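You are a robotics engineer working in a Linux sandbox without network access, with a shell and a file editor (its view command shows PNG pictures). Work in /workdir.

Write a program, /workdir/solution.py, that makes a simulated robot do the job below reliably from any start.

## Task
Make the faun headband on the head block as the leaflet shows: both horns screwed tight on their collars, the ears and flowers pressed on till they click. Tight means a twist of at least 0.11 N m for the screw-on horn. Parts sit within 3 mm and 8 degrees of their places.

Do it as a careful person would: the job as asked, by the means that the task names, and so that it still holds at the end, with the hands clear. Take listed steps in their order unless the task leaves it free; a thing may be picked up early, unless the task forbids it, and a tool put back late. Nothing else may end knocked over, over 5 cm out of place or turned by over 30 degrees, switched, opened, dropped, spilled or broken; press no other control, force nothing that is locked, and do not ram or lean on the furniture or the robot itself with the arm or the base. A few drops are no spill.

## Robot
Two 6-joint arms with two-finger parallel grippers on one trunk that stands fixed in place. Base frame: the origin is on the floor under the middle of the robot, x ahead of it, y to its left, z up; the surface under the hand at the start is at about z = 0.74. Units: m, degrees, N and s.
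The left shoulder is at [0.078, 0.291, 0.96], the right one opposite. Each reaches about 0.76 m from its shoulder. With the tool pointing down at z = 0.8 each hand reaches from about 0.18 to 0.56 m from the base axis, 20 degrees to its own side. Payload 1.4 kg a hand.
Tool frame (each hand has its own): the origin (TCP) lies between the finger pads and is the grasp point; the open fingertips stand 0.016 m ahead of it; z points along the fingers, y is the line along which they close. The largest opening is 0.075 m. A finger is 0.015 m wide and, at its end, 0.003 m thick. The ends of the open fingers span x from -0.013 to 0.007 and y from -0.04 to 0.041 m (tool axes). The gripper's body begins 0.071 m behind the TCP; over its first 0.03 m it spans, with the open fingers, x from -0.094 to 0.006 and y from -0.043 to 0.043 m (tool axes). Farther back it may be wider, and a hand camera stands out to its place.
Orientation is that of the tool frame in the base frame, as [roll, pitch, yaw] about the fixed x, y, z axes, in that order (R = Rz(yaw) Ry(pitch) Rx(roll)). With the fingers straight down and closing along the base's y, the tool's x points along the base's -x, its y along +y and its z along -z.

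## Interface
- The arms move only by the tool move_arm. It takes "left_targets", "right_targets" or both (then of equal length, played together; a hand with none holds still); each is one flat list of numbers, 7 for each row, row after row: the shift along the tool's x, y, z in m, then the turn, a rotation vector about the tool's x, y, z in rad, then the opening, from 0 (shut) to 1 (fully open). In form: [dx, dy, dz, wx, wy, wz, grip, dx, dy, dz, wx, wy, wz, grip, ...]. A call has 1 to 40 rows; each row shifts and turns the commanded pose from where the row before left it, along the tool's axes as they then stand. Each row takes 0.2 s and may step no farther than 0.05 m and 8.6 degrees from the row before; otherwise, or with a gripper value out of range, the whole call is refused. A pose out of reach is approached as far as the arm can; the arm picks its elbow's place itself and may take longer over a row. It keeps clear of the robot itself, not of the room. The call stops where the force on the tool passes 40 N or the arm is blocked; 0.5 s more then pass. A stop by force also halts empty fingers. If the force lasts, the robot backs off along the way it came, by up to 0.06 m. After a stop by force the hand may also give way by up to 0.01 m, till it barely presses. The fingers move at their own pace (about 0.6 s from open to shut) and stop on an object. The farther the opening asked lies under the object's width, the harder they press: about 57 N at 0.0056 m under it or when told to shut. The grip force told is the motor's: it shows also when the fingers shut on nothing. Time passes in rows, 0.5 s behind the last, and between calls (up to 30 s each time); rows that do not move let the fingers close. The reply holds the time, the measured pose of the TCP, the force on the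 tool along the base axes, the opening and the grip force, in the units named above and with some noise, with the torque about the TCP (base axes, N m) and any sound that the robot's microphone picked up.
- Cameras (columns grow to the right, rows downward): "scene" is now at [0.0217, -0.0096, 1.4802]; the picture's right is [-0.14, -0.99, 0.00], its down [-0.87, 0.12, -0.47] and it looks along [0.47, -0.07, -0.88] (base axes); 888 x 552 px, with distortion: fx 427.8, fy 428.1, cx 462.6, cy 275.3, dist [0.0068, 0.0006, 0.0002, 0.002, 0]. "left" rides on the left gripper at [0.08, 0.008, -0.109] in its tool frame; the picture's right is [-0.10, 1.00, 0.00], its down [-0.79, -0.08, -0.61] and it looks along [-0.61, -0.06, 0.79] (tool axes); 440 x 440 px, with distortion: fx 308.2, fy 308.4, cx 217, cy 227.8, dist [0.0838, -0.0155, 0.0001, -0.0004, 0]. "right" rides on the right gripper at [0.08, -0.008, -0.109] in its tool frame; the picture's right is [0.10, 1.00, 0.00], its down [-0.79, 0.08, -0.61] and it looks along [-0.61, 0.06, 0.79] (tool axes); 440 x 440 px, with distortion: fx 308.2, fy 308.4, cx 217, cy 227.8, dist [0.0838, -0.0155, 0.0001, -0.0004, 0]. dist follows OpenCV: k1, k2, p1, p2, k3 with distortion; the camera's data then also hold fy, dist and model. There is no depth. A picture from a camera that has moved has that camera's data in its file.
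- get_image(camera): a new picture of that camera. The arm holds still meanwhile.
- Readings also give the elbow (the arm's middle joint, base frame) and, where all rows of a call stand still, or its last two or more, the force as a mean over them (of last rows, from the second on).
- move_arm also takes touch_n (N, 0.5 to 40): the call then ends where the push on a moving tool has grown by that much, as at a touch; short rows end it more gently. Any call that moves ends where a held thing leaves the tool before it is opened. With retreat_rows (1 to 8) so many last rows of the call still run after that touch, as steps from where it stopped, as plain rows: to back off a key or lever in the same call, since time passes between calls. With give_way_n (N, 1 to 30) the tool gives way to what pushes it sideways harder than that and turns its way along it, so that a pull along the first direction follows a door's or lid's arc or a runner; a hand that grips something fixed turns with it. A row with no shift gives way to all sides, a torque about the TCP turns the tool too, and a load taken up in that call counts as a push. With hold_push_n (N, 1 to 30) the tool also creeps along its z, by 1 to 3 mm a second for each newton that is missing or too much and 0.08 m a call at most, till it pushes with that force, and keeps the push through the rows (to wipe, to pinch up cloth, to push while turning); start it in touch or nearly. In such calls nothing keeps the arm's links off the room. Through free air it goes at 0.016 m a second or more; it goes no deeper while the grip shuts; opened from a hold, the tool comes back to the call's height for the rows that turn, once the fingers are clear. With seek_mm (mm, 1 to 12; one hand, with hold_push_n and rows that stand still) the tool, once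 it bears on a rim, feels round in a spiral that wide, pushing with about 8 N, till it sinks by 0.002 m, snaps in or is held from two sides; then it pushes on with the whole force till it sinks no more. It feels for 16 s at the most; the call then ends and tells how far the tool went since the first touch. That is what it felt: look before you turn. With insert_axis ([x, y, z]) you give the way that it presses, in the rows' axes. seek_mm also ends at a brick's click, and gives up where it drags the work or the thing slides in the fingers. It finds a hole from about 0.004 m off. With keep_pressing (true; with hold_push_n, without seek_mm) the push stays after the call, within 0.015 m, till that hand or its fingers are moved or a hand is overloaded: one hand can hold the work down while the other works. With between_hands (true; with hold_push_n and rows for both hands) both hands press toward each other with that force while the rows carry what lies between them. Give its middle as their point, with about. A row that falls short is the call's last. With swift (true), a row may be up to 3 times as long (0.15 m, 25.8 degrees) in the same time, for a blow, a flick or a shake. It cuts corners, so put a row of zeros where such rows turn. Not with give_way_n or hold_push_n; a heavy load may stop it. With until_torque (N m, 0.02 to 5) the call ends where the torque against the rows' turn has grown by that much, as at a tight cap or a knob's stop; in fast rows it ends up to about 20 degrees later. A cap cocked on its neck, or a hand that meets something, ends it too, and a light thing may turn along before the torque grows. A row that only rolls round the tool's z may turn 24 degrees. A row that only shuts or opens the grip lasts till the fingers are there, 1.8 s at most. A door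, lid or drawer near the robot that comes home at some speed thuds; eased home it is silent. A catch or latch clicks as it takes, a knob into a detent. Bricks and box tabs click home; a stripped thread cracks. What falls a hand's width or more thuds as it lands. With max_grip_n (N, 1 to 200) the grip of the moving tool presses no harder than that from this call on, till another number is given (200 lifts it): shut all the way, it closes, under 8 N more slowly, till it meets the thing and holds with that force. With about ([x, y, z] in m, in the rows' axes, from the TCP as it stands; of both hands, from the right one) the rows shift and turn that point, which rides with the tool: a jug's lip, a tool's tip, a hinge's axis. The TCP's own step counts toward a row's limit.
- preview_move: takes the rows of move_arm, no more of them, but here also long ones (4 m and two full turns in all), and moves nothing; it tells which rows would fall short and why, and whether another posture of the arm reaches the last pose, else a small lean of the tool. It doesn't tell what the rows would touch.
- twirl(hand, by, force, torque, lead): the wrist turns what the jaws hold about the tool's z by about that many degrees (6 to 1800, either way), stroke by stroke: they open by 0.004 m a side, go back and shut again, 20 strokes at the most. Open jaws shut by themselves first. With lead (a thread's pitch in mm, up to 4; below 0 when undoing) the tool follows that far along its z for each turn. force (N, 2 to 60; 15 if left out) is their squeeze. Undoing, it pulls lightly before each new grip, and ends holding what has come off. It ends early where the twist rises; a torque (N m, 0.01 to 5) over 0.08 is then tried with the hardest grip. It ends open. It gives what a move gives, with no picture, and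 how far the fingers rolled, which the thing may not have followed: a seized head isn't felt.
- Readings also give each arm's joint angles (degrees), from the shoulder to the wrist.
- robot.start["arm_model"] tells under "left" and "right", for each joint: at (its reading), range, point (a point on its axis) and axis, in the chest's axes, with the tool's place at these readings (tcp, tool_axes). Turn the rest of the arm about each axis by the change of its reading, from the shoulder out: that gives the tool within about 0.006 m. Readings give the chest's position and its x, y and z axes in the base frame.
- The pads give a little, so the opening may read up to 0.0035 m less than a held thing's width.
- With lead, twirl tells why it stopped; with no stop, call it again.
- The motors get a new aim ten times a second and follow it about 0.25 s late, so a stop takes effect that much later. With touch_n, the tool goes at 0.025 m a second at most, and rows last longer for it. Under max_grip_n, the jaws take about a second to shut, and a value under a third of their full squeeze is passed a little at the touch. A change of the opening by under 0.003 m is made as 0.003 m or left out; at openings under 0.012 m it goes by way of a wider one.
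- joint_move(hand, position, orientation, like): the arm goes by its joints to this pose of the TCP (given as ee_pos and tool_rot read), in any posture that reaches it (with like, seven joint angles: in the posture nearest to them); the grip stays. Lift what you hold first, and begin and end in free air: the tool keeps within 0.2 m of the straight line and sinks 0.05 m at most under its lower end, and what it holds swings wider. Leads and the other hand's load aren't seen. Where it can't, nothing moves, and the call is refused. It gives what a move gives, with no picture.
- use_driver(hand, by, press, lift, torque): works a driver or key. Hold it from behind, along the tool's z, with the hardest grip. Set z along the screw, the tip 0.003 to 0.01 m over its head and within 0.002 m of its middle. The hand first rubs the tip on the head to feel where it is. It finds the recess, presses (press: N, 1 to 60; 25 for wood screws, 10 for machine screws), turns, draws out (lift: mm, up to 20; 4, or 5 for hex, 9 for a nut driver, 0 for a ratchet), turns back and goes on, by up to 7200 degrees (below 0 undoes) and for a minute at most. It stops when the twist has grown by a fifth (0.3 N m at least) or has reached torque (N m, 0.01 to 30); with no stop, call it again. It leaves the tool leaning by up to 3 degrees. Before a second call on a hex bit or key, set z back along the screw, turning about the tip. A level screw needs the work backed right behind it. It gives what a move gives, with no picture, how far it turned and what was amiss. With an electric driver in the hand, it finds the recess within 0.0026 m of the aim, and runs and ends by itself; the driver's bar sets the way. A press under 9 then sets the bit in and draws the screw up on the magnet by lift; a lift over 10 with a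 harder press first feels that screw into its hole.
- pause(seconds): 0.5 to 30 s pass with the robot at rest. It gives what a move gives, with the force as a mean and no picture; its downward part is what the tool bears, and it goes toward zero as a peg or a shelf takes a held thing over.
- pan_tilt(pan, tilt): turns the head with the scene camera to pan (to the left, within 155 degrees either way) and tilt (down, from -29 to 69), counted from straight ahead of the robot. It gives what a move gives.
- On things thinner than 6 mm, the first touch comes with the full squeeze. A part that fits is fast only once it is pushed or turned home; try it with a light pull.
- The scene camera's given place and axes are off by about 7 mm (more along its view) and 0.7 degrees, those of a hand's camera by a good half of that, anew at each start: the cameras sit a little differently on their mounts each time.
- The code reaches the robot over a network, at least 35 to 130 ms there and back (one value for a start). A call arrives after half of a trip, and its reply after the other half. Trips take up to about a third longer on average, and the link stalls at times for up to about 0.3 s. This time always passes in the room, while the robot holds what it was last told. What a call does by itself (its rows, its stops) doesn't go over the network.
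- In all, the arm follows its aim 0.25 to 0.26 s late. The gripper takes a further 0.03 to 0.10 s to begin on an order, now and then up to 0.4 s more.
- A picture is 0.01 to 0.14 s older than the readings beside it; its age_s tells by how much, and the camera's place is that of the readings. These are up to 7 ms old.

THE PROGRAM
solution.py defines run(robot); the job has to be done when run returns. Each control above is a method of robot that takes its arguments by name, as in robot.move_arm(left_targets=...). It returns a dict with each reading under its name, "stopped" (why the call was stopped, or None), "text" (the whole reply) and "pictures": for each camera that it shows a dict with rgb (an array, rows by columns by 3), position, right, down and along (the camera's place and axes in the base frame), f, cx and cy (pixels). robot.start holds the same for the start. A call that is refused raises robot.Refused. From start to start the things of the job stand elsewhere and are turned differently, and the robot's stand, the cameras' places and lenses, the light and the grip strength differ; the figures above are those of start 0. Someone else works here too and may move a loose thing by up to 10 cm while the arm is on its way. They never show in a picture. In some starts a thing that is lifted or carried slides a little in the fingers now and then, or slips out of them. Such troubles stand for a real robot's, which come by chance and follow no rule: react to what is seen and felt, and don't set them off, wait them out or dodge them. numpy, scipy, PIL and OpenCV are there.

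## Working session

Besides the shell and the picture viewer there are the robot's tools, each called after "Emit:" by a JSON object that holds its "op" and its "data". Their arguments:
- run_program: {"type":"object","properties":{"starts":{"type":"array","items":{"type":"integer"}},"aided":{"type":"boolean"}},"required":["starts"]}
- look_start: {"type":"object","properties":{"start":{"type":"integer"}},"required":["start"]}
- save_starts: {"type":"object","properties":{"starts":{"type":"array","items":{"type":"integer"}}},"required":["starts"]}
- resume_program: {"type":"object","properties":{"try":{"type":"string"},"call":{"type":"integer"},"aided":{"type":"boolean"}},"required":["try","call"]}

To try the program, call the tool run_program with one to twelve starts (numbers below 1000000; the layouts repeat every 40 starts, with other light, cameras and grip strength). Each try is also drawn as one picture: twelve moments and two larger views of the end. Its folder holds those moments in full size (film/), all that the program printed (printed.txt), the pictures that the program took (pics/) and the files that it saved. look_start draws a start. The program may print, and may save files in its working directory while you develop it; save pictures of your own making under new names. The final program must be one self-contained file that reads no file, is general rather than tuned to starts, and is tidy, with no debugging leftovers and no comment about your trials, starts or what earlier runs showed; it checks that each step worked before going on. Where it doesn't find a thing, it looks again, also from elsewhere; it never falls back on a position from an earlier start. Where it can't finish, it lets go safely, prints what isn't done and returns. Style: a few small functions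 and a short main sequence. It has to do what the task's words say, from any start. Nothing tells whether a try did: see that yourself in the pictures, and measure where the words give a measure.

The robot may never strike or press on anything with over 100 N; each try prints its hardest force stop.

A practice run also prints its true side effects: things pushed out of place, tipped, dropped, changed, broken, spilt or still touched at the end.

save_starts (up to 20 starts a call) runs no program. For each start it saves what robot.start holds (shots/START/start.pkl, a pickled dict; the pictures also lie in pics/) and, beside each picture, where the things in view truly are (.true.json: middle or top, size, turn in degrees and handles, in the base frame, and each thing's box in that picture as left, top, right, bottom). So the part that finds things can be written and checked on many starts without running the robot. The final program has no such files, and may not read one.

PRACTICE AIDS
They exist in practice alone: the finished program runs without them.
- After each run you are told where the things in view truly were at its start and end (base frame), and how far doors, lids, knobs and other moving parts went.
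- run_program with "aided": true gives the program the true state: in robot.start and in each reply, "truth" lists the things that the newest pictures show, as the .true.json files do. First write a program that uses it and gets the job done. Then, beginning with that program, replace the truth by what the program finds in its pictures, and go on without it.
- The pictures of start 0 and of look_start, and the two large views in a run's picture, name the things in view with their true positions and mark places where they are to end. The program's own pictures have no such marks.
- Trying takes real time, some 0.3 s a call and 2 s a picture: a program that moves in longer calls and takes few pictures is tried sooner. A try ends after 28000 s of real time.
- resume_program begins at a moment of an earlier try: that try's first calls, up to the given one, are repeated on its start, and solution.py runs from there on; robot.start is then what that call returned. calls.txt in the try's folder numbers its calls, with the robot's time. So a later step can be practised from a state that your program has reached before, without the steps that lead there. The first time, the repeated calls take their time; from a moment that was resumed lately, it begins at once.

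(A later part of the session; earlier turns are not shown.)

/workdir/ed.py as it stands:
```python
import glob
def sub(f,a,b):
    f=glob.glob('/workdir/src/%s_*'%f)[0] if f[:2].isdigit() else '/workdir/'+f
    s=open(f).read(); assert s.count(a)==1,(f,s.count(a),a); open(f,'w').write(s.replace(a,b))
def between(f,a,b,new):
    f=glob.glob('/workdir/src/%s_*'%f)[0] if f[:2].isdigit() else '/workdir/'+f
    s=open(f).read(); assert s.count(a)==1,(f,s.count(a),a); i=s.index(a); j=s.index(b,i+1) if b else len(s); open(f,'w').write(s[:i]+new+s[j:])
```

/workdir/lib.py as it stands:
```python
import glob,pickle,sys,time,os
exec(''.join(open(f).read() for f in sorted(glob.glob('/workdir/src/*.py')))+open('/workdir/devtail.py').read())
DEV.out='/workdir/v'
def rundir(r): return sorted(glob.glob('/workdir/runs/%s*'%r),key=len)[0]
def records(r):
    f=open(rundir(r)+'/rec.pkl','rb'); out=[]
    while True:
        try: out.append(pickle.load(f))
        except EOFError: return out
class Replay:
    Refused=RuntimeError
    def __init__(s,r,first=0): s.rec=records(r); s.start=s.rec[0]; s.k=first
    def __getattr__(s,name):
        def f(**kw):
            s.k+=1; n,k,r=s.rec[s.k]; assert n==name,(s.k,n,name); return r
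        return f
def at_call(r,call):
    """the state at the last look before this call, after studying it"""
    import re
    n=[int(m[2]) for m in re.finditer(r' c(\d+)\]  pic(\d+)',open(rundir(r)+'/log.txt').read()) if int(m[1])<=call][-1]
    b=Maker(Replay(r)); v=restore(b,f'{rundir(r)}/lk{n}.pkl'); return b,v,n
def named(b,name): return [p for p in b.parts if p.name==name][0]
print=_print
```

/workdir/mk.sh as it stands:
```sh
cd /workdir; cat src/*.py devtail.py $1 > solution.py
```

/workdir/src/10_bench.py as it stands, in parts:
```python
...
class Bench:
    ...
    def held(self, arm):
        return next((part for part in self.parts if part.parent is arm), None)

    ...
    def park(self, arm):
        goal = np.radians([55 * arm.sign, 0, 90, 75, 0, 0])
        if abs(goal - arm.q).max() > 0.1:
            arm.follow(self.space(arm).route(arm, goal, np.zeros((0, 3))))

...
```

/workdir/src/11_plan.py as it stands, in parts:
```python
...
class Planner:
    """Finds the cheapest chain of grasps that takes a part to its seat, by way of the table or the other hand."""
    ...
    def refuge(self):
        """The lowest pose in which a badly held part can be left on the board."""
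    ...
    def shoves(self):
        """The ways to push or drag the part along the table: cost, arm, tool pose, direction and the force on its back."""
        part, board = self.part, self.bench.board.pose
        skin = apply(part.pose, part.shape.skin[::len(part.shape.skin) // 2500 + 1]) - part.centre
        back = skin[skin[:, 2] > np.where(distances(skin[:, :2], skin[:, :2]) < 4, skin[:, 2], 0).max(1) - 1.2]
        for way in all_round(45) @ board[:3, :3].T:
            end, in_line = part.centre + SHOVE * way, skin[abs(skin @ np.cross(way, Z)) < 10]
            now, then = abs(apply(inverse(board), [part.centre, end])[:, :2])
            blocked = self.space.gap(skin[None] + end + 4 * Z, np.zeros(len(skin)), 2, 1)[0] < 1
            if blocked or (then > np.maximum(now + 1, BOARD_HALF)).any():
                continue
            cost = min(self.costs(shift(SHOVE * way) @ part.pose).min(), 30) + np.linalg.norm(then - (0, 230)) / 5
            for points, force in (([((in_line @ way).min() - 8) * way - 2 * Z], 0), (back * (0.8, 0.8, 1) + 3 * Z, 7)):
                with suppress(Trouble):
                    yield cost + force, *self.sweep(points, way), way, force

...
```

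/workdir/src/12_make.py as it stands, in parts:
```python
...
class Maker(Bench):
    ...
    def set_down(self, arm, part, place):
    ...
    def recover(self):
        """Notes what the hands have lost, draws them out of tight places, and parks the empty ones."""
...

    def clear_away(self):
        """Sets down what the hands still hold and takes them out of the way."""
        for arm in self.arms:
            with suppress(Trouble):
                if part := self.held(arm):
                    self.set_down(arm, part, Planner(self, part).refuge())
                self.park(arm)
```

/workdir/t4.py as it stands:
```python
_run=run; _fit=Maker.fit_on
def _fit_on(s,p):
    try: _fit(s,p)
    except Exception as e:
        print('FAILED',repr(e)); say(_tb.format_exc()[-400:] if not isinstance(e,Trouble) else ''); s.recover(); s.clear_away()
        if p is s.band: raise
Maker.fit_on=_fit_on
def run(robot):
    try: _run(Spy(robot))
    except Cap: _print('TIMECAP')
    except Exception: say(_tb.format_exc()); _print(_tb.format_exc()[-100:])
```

Emit:
{"op": "run_program", "data": {"starts": [8,48,88,128,168,10], "aided": true}}

```text
start 8: the program ran to its end; ended at 272 s after 95 calls; force stops 0; side effects: none; picture: runs/037_start8/film.png
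truly, at the start (base frame, m): vine headband middle [0.477, 0.235, 0.811], turned -173.0 degrees; moss collar middle [0.181, -0.108, 0.75], turned -44.0 degrees; moss collar middle [0.374, -0.303, 0.754], turned -84.0 degrees; screw-on horn middle [0.429, -0.261, 0.761], turned 132.0 degrees; left faun ear middle [0.277, 0.194, 0.754], turned 17.0 degrees; screw-on horn middle [0.51, -0.399, 0.752], turned 85.0 degrees; right faun ear middle [0.4, -0.448, 0.754], turned -59.0 degrees; red rose middle [0.308, -0.487, 0.761], turned -171.0 degrees; white daisy middle [0.182, 0.246, 0.752], turned -107.0 degrees; white daisy middle [0.448, -0.21, 0.761], turned -67.0 degrees; pink rose middle [0.187, 0.363, 0.752], turned -100.0 degrees; pink rose middle [0.243, -0.426, 0.761], turned -58.0 degrees; yellow sunflower middle [0.265, 0.256, 0.761], turned 59.0 degrees; head block middle [0.33, -0.075, 0.824], turned -90.0 degrees; headband board middle [0.33, -0.075, 0.754], turned -90.0 degrees; headband leaflet middle [0.594, -0.075, 0.873], turned -92.0 degrees
truly, at the end (base frame, m): vine headband middle [0.477, 0.235, 0.811], turned -173.0 degrees; moss collar middle [0.368, -0.215, 0.754], turned -145.0 degrees; moss collar middle [0.374, -0.303, 0.754], turned -84.0 degrees; screw-on horn middle [0.429, -0.261, 0.761], turned 132.0 degrees; left faun ear middle [0.277, 0.194, 0.754], turned 17.0 degrees; screw-on horn middle [0.51, -0.399, 0.752], turned 85.0 degrees; right faun ear middle [0.4, -0.448, 0.754], turned -59.0 degrees; red rose middle [0.308, -0.487, 0.761], turned -171.0 degrees; white daisy middle [0.182, 0.246, 0.752], turned -107.0 degrees; white daisy middle [0.448, -0.21, 0.761], turned -67.0 degrees; pink rose middle [0.187, 0.363,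 0.752], turned -100.0 degrees; pink rose middle [0.243, -0.426, 0.761], turned -58.0 degrees; yellow sunflower middle [0.265, 0.256, 0.761], turned 59.0 degrees; head block middle [0.33, -0.075, 0.824], turned -90.0 degrees; headband board middle [0.33, -0.075, 0.754], turned -90.0 degrees; headband leaflet middle [0.594, -0.075, 0.873], turned -92.0 degrees
hemmed [('left collar', array([ 184., -108.,  752.]))] missing []
left collar: no hand reaches it
left collar [ 370. -213.  753.] 0

start 48: the program ran to its end; ended at 280 s after 93 calls; force stops 0; side effects: none; picture: runs/037_start48/film.png
truly, at the start (base frame, m): vine headband middle [0.477, 0.235, 0.811], turned -173.0 degrees; moss collar middle [0.181, -0.108, 0.75], turned -44.0 degrees; moss collar middle [0.374, -0.303, 0.754], turned -84.0 degrees; screw-on horn middle [0.429, -0.261, 0.761], turned 132.0 degrees; left faun ear middle [0.277, 0.194, 0.754], turned 17.0 degrees; screw-on horn middle [0.51, -0.399, 0.752], turned 85.0 degrees; right faun ear middle [0.4, -0.448, 0.754], turned -59.0 degrees; red rose middle [0.308, -0.487, 0.761], turned -171.0 degrees; white daisy middle [0.182, 0.246, 0.752], turned -107.0 degrees; white daisy middle [0.448, -0.21, 0.761], turned -67.0 degrees; pink rose middle [0.186, 0.363, 0.752], turned -100.0 degrees; pink rose middle [0.243, -0.426, 0.761], turned -58.0 degrees; yellow sunflower middle [0.265, 0.256, 0.761], turned 59.0 degrees; head block middle [0.33, -0.075, 0.824], turned -90.0 degrees; headband board middle [0.33, -0.075, 0.754], turned -90.0 degrees; headband leaflet middle [0.595, -0.074, 0.873], turned -92.0 degrees
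truly, at the end (base frame, m): vine headband middle [0.477, 0.235, 0.811], turned -173.0 degrees; moss collar middle [0.372, -0.213, 0.754], turned -149.0 degrees; moss collar middle [0.374, -0.303, 0.754], turned -84.0 degrees; screw-on horn middle [0.429, -0.261, 0.761], turned 132.0 degrees; left faun ear middle [0.277, 0.194, 0.754], turned 17.0 degrees; screw-on horn middle [0.51, -0.399, 0.752], turned 85.0 degrees; right faun ear middle [0.4, -0.448, 0.754], turned -59.0 degrees; red rose middle [0.308, -0.487, 0.761], turned -171.0 degrees; white daisy middle [0.182, 0.246, 0.752], turned -107.0 degrees; white daisy middle [0.448, -0.21, 0.761], turned -67.0 degrees; pink rose middle [0.186, 0.363, 0.752], turned -100.0 degrees; pink rose middle [0.243, -0.426, 0.761], turned -58.0 degrees; yellow sunflower middle [0.265, 0.256, 0.761], turned 59.0 degrees; head block middle [0.33, -0.075, 0.824], turned -90.0 degrees; headband board middle [0.33, -0.075, 0.754], turned -90.0 degrees; headband leaflet middle [0.595, -0.074, 0.873], turned -92.0 degrees
hemmed [('left collar', array([ 183., -107.,  760.]))] missing []
left collar: no hand reaches it
left collar [ 374. -210.  753.] 0

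start 88: the program ran to its end; ended at 250 s after 85 calls; force stops 0; side effects: none; picture: runs/037_start88/film.png
truly, at the start (base frame, m): vine headband middle [0.477, 0.235, 0.811], turned -173.0 degrees; moss collar middle [0.181, -0.108, 0.75], turned -44.0 degrees; moss collar middle [0.374, -0.303, 0.754], turned -84.0 degrees; screw-on horn middle [0.429, -0.261, 0.761], turned 132.0 degrees; left faun ear middle [0.277, 0.194, 0.754], turned 17.0 degrees; screw-on horn middle [0.51, -0.399, 0.752], turned 85.0 degrees; right faun ear middle [0.4, -0.448, 0.754], turned -59.0 degrees; red rose middle [0.308, -0.487, 0.761], turned -171.0 degrees; white daisy middle [0.182, 0.246, 0.752], turned -107.0 degrees; white daisy middle [0.448, -0.21, 0.761], turned -67.0 degrees; pink rose middle [0.187, 0.363, 0.752], turned -100.0 degrees; pink rose middle [0.243, -0.426, 0.761], turned -58.0 degrees; yellow sunflower middle [0.265, 0.256, 0.761], turned 59.0 degrees; head block middle [0.33, -0.075, 0.824], turned -90.0 degrees; headband board middle [0.33, -0.075, 0.754], turned -90.0 degrees; headband leaflet middle [0.594, -0.075, 0.873], turned -92.0 degrees
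truly, at the end (base frame, m): vine headband middle [0.477, 0.235, 0.811], turned -173.0 degrees; moss collar middle [0.36, -0.186, 0.754], turned -129.0 degrees; moss collar middle [0.374, -0.303, 0.754], turned -84.0 degrees; screw-on horn middle [0.429, -0.261, 0.761], turned 132.0 degrees; screw-on horn middle [0.51, -0.399, 0.752], turned 85.0 degrees; right faun ear middle [0.4, -0.448, 0.754], turned -59.0 degrees; red rose middle [0.308, -0.487, 0.761], turned -171.0 degrees; white daisy middle [0.448, -0.21, 0.761], turned -67.0 degrees; pink rose middle [0.243, -0.426, 0.761], turned -58.0 degrees; head block middle [0.33, -0.075, 0.824], turned -90.0 degrees; headband board middle [0.33, -0.075, 0.754], turned -90.0 degrees; headband leaflet middle [0.594, -0.075, 0.873], turned -92.0 degrees
hemmed [('left collar', array([ 183., -108.,  759.]))] missing []
left collar: no hand reaches it
^^^^
  File "solution.py", line 2267, in _run
    for p in hem: b.inspect(p); print(p.name,p.centre.round(),round(angle(p.pose[:3,2],Z)))
                  ~~~~~~~~~^^^
  File "solution.py", line 1480, in inspect
    raise Trouble('it is not where it was')
<run_path>.Trouble: it is not where it was

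start 128: the program ran to its end; ended at 399 s after 126 calls; force stops 0; side effects: none; picture: runs/037_start128/film.png
truly, at the start (base frame, m): vine headband middle [0.477, 0.235, 0.811], turned -173.0 degrees; moss collar middle [0.181, -0.108, 0.75], turned -44.0 degrees; moss collar middle [0.374, -0.303, 0.754], turned -84.0 degrees; screw-on horn middle [0.429, -0.261, 0.761], turned 132.0 degrees; left faun ear middle [0.277, 0.194, 0.754], turned 17.0 degrees; screw-on horn middle [0.51, -0.399, 0.752], turned 85.0 degrees; right faun ear middle [0.4, -0.448, 0.754], turned -59.0 degrees; red rose middle [0.308, -0.487, 0.761], turned -171.0 degrees; white daisy middle [0.182, 0.246, 0.752], turned -107.0 degrees; white daisy middle [0.448, -0.21, 0.761], turned -67.0 degrees; pink rose middle [0.186, 0.363, 0.752], turned -100.0 degrees; pink rose middle [0.243, -0.426, 0.761], turned -58.0 degrees; yellow sunflower middle [0.265, 0.256, 0.761], turned 59.0 degrees; head block middle [0.33, -0.075, 0.824], turned -90.0 degrees; headband board middle [0.33, -0.075, 0.754], turned -90.0 degrees; headband leaflet middle [0.595, -0.074, 0.873], turned -92.0 degrees
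truly, at the end (base frame, m): vine headband middle [0.477, 0.235, 0.811], turned -173.0 degrees; moss collar middle [0.37, -0.213, 0.754], turned -125.0 degrees; moss collar middle [0.374, -0.303, 0.754], turned -84.0 degrees; screw-on horn middle [0.429, -0.261, 0.761], turned 132.0 degrees; left faun ear middle [0.277, 0.194, 0.754], turned 17.0 degrees; screw-on horn middle [0.51, -0.399, 0.752], turned 85.0 degrees; right faun ear middle [0.4, -0.448, 0.754], turned -59.0 degrees; red rose middle [0.308, -0.487, 0.761], turned -171.0 degrees; white daisy middle [0.182, 0.246, 0.752], turned -107.0 degrees; white daisy middle [0.448, -0.21, 0.761], turned -67.0 degrees; pink rose middle [0.186, 0.363, 0.752], turned -100.0 degrees; pink rose middle [0.243, -0.426, 0.761], turned -58.0 degrees; yellow sunflower middle [0.265, 0.256, 0.761], turned 59.0 degrees; head block middle [0.33, -0.075, 0.824], turned -90.0 degrees; headband board middle [0.33, -0.075, 0.754], turned -90.0 degrees; headband leaflet middle [0.595, -0.074, 0.873], turned -92.0 degrees
hemmed [('left collar', array([ 183., -108.,  759.]))] missing []
left collar: it is not where it was
left collar: no hand reaches it
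left collar: no hand reaches it
left collar [ 372. -211.  752.] 1

start 168: the program ran to its end; ended at 358 s after 119 calls; force stops 0; side effects: none; picture: runs/037_start168/film.png
truly, at the start (base frame, m): vine headband middle [0.477, 0.235, 0.811], turned -173.0 degrees; moss collar middle [0.181, -0.108, 0.75], turned -44.0 degrees; moss collar middle [0.374, -0.303, 0.754], turned -84.0 degrees; screw-on horn middle [0.429, -0.261, 0.761], turned 132.0 degrees; left faun ear middle [0.277, 0.194, 0.754], turned 17.0 degrees; screw-on horn middle [0.51, -0.399, 0.752], turned 85.0 degrees; right faun ear middle [0.4, -0.448, 0.754], turned -59.0 degrees; red rose middle [0.308, -0.487, 0.761], turned -171.0 degrees; white daisy middle [0.182, 0.246, 0.752], turned -107.0 degrees; white daisy middle [0.448, -0.21, 0.761], turned -67.0 degrees; pink rose middle [0.186, 0.363, 0.752], turned -100.0 degrees; pink rose middle [0.243, -0.426, 0.761], turned -58.0 degrees; yellow sunflower middle [0.265, 0.256, 0.761], turned 59.0 degrees; head block middle [0.33, -0.075, 0.824], turned -90.0 degrees; headband board middle [0.33, -0.075, 0.754], turned -90.0 degrees; headband leaflet middle [0.595, -0.074, 0.873], turned -92.0 degrees
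truly, at the end (base frame, m): vine headband middle [0.477, 0.235, 0.811], turned -173.0 degrees; moss collar middle [0.371, -0.216, 0.754], turned -118.0 degrees; moss collar middle [0.374, -0.303, 0.754], turned -84.0 degrees; screw-on horn middle [0.429, -0.261, 0.761], turned 132.0 degrees; left faun ear middle [0.277, 0.194, 0.754], turned 17.0 degrees; screw-on horn middle [0.51, -0.399, 0.752], turned 85.0 degrees; right faun ear middle [0.4, -0.448, 0.754], turned -59.0 degrees; red rose middle [0.308, -0.487, 0.761], turned -171.0 degrees; white daisy middle [0.182, 0.246, 0.752], turned -107.0 degrees; white daisy middle [0.448, -0.21, 0.761], turned -67.0 degrees; pink rose middle [0.186, 0.363, 0.752], turned -100.0 degrees; pink rose middle [0.243, -0.426, 0.761], turned -58.0 degrees; yellow sunflower middle [0.265, 0.256, 0.761], turned 59.0 degrees; head block middle [0.33, -0.075, 0.824], turned -90.0 degrees; headband board middle [0.33, -0.075, 0.754], turned -90.0 degrees; headband leaflet middle [0.595, -0.074, 0.873], turned -92.0 degrees
hemmed [('left collar', array([ 183., -108.,  759.]))] missing []
left collar: no hand reaches it
left collar: it is not where it was
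left collar: it is not where it was
left collar [ 371. -214.  753.] 0

start 10: the program ran to its end; ended at 366 s after 115 calls; force stops 0; side effects: none; picture: runs/037_start10/film.png
truly, at the start (base frame, m): vine headband middle [0.485, 0.23, 0.815], turned -90.0 degrees; moss collar middle [0.282, 0.121, 0.75], turned 58.0 degrees; moss collar middle [0.395, -0.219, 0.754], turned 68.0 degrees; screw-on horn middle [0.47, -0.408, 0.761], turned 87.0 degrees; left faun ear middle [0.4, 0.127, 0.754], turned -121.0 degrees; screw-on horn middle [0.485, -0.188, 0.761], turned -66.0 degrees; right faun ear middle [0.307, -0.302, 0.754], turned -48.0 degrees; white daisy middle [0.399, 0.295, 0.761], turned 35.0 degrees; white daisy middle [0.297, -0.082, 0.761], turned 117.0 degrees; pink rose middle [0.297, 0.322, 0.761], turned 19.0 degrees; pink rose middle [0.303, -0.397, 0.761], turned -17.0 degrees; yellow sunflower middle [0.375, 0.379, 0.761], turned 41.0 degrees; head block middle [0.43, -0.025, 0.824], turned -90.0 degrees; headband board middle [0.43, -0.025, 0.754], turned -90.0 degrees
truly, at the end (base frame, m): vine headband middle [0.485, 0.23, 0.815], turned -90.0 degrees; moss collar middle [0.282, 0.121, 0.75], turned 58.0 degrees; moss collar middle [0.395, -0.219, 0.754], turned 68.0 degrees; screw-on horn middle [0.47, -0.408, 0.761], turned 87.0 degrees; left faun ear middle [0.4, 0.129, 0.754], turned -122.0 degrees; screw-on horn middle [0.485, -0.188, 0.761], turned -65.0 degrees; right faun ear middle [0.309, -0.302, 0.754], turned -48.0 degrees; white daisy middle [0.399, 0.295, 0.761], turned 35.0 degrees; white daisy middle [0.297, -0.082, 0.761], turned 117.0 degrees; pink rose middle [0.297, 0.322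, 0.761], turned 19.0 degrees; pink rose middle [0.303, -0.397, 0.761], turned -17.0 degrees; yellow sunflower middle [0.375, 0.379, 0.761], turned 41.0 degrees; head block middle [0.43, -0.025, 0.824], turned -90.0 degrees; headband board middle [0.43, -0.025, 0.754], turned -90.0 degrees; dial thermometer middle [0.538, -0.555, 0.801], turned -90.0 degrees; headband leaflet middle [0.708, -0.076, 0.873], turned -96.0 degrees
hemmed [] missing []
left collar [ 0.  1. -0.] [-2. -1.  0.] 14 16
left ear [ 0.  1. -0.] [-1.  2.  0.] 91 91
right ear [ 1. -0. -0.] [ 2.  0. -0.] 91 91
```

```bash
cd /workdir; for s in 88 168; do sed -n '/CHECKPOINT survey/,$p' runs/037_start$s/log.txt | grep -v "^ *File\|TOUCH.*0.0 \[" | cut -c1-150|sed 's/fix \[[^]]*\]//' | head -46; echo; done; sed -n '/CHECKPOINT survey/,$p' runs/037_start10/log.txt | sed 's/fix \[[^]]*\]//' | cut -c1-130 | grep -v TOUCH
```

```text
[ 114.9 c43] CHECKPOINT survey
[ 114.9 c43] PRINT hemmed [('left collar', array([ 183., -108.,  759.]))] missing [] []
[ 136.1 c45]  pic20 right  head:1.00 board:0.96 Lcollar:0.68
[ 146.3 c48]  pic21 left  head:0.98 board:0.96 Lcollar:0.43
[ 146.3 c48]  adopt [('left collar', 182.0, -107.0, 751.0, 17)] missing [] top 0.82
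[ 146.3 c48] SHOVE left collar right [ 0. -1. -0.] 7 [ 182.32 -106.69  750.96] gap 4.62
[ 168.6 c50]   fingers right (0,) -> 0.0 20.3
[ 173.6 c51]   fingers right (0,) -> 0.0 19.8
[ 173.6 c52]  pic22 right  head:0.97 board:1.00 Lcollar:0.94
[ 173.6 c52]   settle right True 0 [1.86 1.3  0.82] [-1.4  0.3 -1.1]
[ 176.6 c55]  pic23 right  head:0.92 board:1.00 Lcollar:0.92
[ 178.2 c56]   settle right True 1 [ 0.01 -0.02 -0.18] [ 0.2 -0.2 -0.4]
[ 184.6 c58] PRINT left collar: no hand reaches it ['pick_up', 'first_grasp', 'touch']
[ 194.5 c62]  pic24 right  head:0.94 board:0.95 Lcollar:0.97
[ 200.0 c64]  pic25 right  head:0.99 board:0.84 Lcollar:0.94
[ 200.0 c64]  adopt [('left collar', 185.0, -153.0, 750.0, 18)] missing [] top 0.92
[ 200.0 c64] TOUCH left collar right 40 [-0.5  -0.87  0.    0.61 -0.35 -0.71]
[ 211.6 c67]  pic26 right  head:1.00 board:1.00 Lcollar:0.86
[ 211.6 c67]   settle right True 0 [0.71 0.88 0.38] [-0.6 -0.9 -0.6]
[ 214.7 c70]  pic27 right  head:1.00 board:0.88 Lcollar:0.62
[ 221.8 c75]   settle right False 5 [-0.12 -1.72 -1.35] [-0.4 -0.2 -0.3]
[ 223.2 c76]   fingers right (0, 30) -> 36.7 28.9
[ 225.2 c78]  pic28 right  head:1.00 board:0.96 Lcollar:0.66
[ 225.2 c78] GRABBED left collar right [-0.8  0.4  1.3 -1.1  0.4 -3.6]
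[ 231.9 c79]   TEXT move_arm stopped in row 20 (right hand): the held thing left the tool; the commanded pose is now the measured one ['heard: thud', 
[ 240.3 c83]  pic29 left  head:0.29 board:0.98 Lcollar:0.00 Lhorn:0.96 Ldaisy:0.70
[ 249.5 c85]  pic30 left  head:0.41 board:0.94 Lcollar:0.00 Lhorn:0.95 Ldaisy:0.91
[ 249.5 c85]  adopt [] missing ['left collar'] top 0.0
[ 249.5 c85] Traceback (most recent call last):
    try: _run(Spy(robot))
         ~~~~^^^^^^^^^^^^
    for p in hem: b.inspect(p); print(p.name,p.centre.round(),round(angle(p.pose[:3,2],Z)))
                  ~~~~~~~~~^^^
    raise Trouble('it is not where it was')
<run_path>.Trouble: it is not where it was


[ 125.8 c46] CHECKPOINT survey
[ 125.8 c46] PRINT hemmed [('left collar', array([ 183., -108.,  759.]))] missing [] []
[ 151.0 c48]  pic21 left  head:0.99 board:0.98 Lcollar:0.59
[ 163.1 c51]  pic22 right  head:0.75 board:0.94 Lcollar:0.41
[ 163.1 c51]  adopt [('left collar', 183.0, -106.0, 753.0, 19)] missing [] top 0.93
[ 163.1 c51] SHOVE left collar right [ 0.01 -1.   -0.  ] 7 [ 182.57 -106.08  752.5 ] gap 6.12
[ 180.3 c52]   fingers right (0,) -> 1.0 0.1
[ 187.3 c53]   fingers right (0,) -> 1.0 0.1
[ 187.3 c54]  pic23 right  head:1.00 board:0.94 Lcollar:0.80
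[ 187.3 c54]   settle right True 0 [ 0.82 -0.3   0.06] [0.9 1.8 0.6]
[ 190.3 c57]  pic24 right  head:0.98 board:0.93 Lcollar:0.70
[ 191.9 c58]   settle right True 1 [ 0.85  0.61 -0.55] [ 0.5 -0.7 -0.1]
[ 198.4 c60] PRINT left collar: no hand reaches it ['pick_up', 'first_grasp', 'touch']
[ 208.5 c64]  pic25 right  head:0.96 board:0.94 Lcollar:1.00
[ 219.0 c67]  pic26 left  head:0.98 board:0.94 Lcollar:0.86
[ 219.0 c67]  adopt [('left collar', 183.0, -146.0, 751.0, 19)] missing [] top 0.96
[ 219.0 c67] TOUCH left collar right 40 [-0.94 -0.32 -0.11  0.25 -0.43 -0.87]
[ 235.9 c71]  pic27 right  head:1.00
[ 235.9 c71] PRINT left collar: it is not where it was ['pick_up', 'grab', 'pinch', 'approach']
[ 249.5 c78]  pic28 right  head:0.96 board:1.00 Lcollar:0.98
[ 259.9 c81]  pic29 left  head:1.00 board:0.93 Lcollar:0.93
[ 259.9 c81]  adopt [('left collar', 183.0, -147.0, 751.0, 19)] missing [] top 1.0
[ 259.9 c81] TOUCH left collar right 40 [-0.83 -0.55 -0.11  0.35 -0.35 -0.87]
[ 277.5 c85]  pic30 right  head:1.00
[ 277.5 c85] PRINT left collar: it is not where it was ['pick_up', 'grab', 'pinch', 'approach']
[ 291.2 c92]  pic31 right  head:0.96 board:0.98 Lcollar:0.95
[ 301.7 c95]  pic32 left  head:1.00 board:0.94 Lcollar:0.87
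[ 301.7 c95]  adopt [('left collar', 183.0, -147.0, 751.0, 17)] missing [] top 0.97
[ 301.7 c95] TOUCH left collar right 40 [ 0.44  0.89 -0.11 -0.48  0.13 -0.87]
[ 319.4 c99]  pic33 right  head:1.00 board:0.48 Lcollar:0.71
[ 319.4 c99]   settle right True 0 [-0.77  2.7   0.7 ] [-0.3 -0.4  0.2]
[ 322.5 c102]  pic34 right  head:0.29
[ 325.6 c104]   settle right True 2 [ 0.56  0.34 -0.59] [ 0.2 -0.6 -0.2]
[ 326.9 c105]   fingers right (0, 30) -> 36.6 27.0
[ 328.9 c107]  pic35 right  head:1.00 board:1.00 Lcollar:0.62
[ 328.9 c107] GRABBED left collar right [-1.4 -0.5  0.6 -0.  -0.7 -1.2]
[ 336.6 c109]  pic36 right  head:1.00 board:0.93 Lcollar:0.71 Lhorn:0.95 Ldaisy:0.64
[ 353.6 c117]  pic37 right  head:1.00 board:0.90 Lcollar:0.81 Rcollar:0.94 Lhorn:0.72 Ldaisy:0.67
[ 358.4 c119]  pic38 right  head:0.89 board:0.85 Lcollar:0.91 Rcollar:0.85 Lhorn:0.79 Ldaisy:0.87
[ 358.4 c119]  adopt [('left collar', 371.0, -214.0, 753.0, 0)] missing [] top 0.97
[ 358.4 c119] PRINT left collar [ 371. -214.  753.] 0 []

[ 117.4 c45] CHECKPOINT survey
[ 117.4 c45] PRINT hemmed [] missing [] []
[ 121.8 c47]  pic20 right  head:1.00 board:0.71 Lcollar:0.58 Lear:0.86
[ 127.7 c49]  pic21 right  board:0.92 Lcollar:0.64 Lear:0.87 Lpink rose:1.00
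[ 127.7 c49]  adopt [('left collar', 271.0, 117.0, 750.0, 14)] missing [] top 0.83
[ 127.7 c49] SHOVE left collar right [ 0.02  1.   -0.  ] 7 [271.14 117.38 749.87] gap 13.64
[ 158.4 c50]   fingers right (0,) -> 0.0 0.1
[ 161.5 c51]   fingers right (0,) -> 0.0 0.1
[ 161.5 c52]  pic22 right  board:0.83 Lcollar:0.89 Lear:0.65 Lpink rose:0.96 Ldaisy:0.77
[ 163.3 c53]   settle right True 1 [-0.36 -1.26 -0.27] [-0.4 -1.  -0.7]
[ 166.1 c56]  pic23 right  board:0.85 Lcollar:0.84 Lear:0.54 Lpink rose:0.98 Ldaisy:0.79
[ 170.8 c59]   settle right True 3 [ 0.74  0.62 -0.51] [-0.7  0.4 -0.5]
[ 171.8 c60]   TEXT move_arm None ["right hand out of reach, approached as far as the arm can: row 2 (row 2: the arm would meet th
[ 190.8 c68]  pic24 left  head:0.83 board:0.73 Lcollar:0.89 Lear:0.98
[ 195.6 c70]  pic25 left  head:0.88 board:0.90 Lcollar:0.97 Lear:0.93
[ 195.6 c70]  adopt [('left collar', 269.0, 116.0, 750.0, 16)] missing [] top 0.92
[ 195.6 c70] PRINT left collar [ 0.  1. -0.] [-2. -1.  0.] 14 16 []
[ 199.1 c72]  pic26 left  head:0.96 board:0.97 headband:0.85 Lcollar:0.89 Lear:0.96
[ 213.8 c76]  pic27 right  head:0.83 board:0.92 Lcollar:0.93 Lear:0.77 Ldaisy:0.78
[ 213.8 c76]  adopt [('left ear', 388.0, 122.0, 754.0, 91)] missing [] top 0.83
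[ 213.8 c76] SHOVE left ear left [ 0.01  1.   -0.  ] 7 [387.82 121.85 754.38] gap 14.56
[ 254.3 c78]   fingers left (0,) -> 0.0 16.5
[ 260.3 c79]   fingers left (0,) -> 0.0 16.5
[ 260.3 c80]  pic28 left  head:0.97 board:0.93 headband:0.80 Lear:0.93 Rdaisy:0.70
[ 260.3 c80]   settle left True 0 [-2.74  3.96  1.03] [ 0.7 -1.   0.1]
[ 263.7 c83]  pic29 left  head:0.98 board:0.86 headband:0.85 Lear:0.86
[ 267.0 c85]   settle left True 2 [-0.01  0.43 -0.26] [0.2 0.8 0.5]
[ 284.1 c91]  pic30 left  head:0.99 board:0.98 headband:0.89 Lear:1.00 Ldaisy:0.87
[ 287.9 c93]  pic31 left  head:1.00 board:0.86 headband:0.92 Lear:0.89 sunflower:0.35
[ 287.9 c93]  adopt [('left ear', 387.0, 124.0, 755.0, 91)] missing [] top 0.86
[ 287.9 c93] PRINT left ear [ 0.  1. -0.] [-1.  2.  0.] 91 91 []
[ 298.5 c96]  pic32 right  board:0.97 Rcollar:0.93 Rear:0.90
[ 302.2 c98]  pic33 right  board:0.73 Rcollar:1.00 Rhorn:0.67 Rear:0.86 Rpink rose:0.35
[ 302.2 c98]  adopt [('right ear', 288.0, -307.0, 756.0, 91)] missing [] top 0.85
[ 302.2 c98] SHOVE right ear right [ 1.   -0.01 -0.01] 7 [ 288.13 -306.65  755.94] gap 20.0
[ 335.2 c99]   fingers right (0,) -> 0.0 11.8
[ 339.1 c100]   fingers right (0,) -> 0.0 10.4
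[ 339.1 c101]  pic34 right  head:0.76 board:0.50 Rcollar:0.90 Rear:0.96 Rpink rose:0.67
[ 341.0 c102]   settle right True 1 [-0.73  0.65  0.7 ] [ 0.1 -1.5 -0.4]
[ 343.8 c105]  pic35 right  head:0.69 board:0.75 Rcollar:1.00 Rear:0.89 Rpink rose:1.00
[ 347.0 c107]   settle right True 2 [-0.4  -0.09  0.07] [-0.3 -0.5  0.3]
[ 362.2 c113]  pic36 right  board:0.76 Rcollar:0.98 Rear:0.94 Rpink rose:0.36
[ 365.9 c115]  pic37 right  board:0.77 Rcollar:0.96 Rhorn:0.76 Rear:0.89 Rpink rose:0.00
[ 365.9 c115]  adopt [('right ear', 290.0, -306.0, 756.0, 91)] missing [] top 0.79
[ 365.9 c115] PRINT right ear [ 1. -0. -0.] [ 2.  0. -0.] 91 91 []
```

```bash
cd /workdir && export OMP_NUM_THREADS=1 && python - <<'E'
from ed import *
between('12','    def clear_away(self):',None,'''    def clear_away(self):
        """Sets down what the hands still hold and takes them out of the way."""
        for arm in self.arms * 3:
            try:
                if part := self.held(arm):
                    self.set_down(arm, part, Planner(self, part).refuge())
                self.park(arm)
            except Trouble:
                self.recover()
''')
sub('11','yield cost + force, *self.sweep','yield cost + force * (1 + len(part.tried) / 6), *self.sweep')
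E
(python fake.py 8 0 12 330 -75 & python fake.py 5 0 12; wait); sh mk.sh t4.py; cp -r src src_038
```

```text
hea71 col93 col94 left collar: no hand reaches it
hea78 col88 col76 left horn: there is no room to turn it
left horn: there is no room to turn it
left horn: there is no room to turn it
left horn: there is no room to turn it
left horn: there is no room to turn it
left horn: there is no room to turn it
left horn: there is no room to turn it
left horn: there is no room to turn it
left horn: there is no room to turn it
left horn: there is no room to turn it
left horn: there is no room to turn it
left horn: there is no room to turn it
left horn: there is no room to turn it
left horn: there is no room to turn it
left horn: there is no room to turn it
left horn: there is no room to turn it
5 FAILED the left horn could not be fitted
hor156 hor165 ear195 hor265 ear184 pin95 pin95 dai94 dai100 sun101 hor253 red141 | 5 t 1623 looks 239 cpu 201
ear195 ear199 pin93 pin95 dai90 dai103 sun103 red89 | ['8', '0', '12', '330', '-75'] t 1879 looks 263 cpu 326
```

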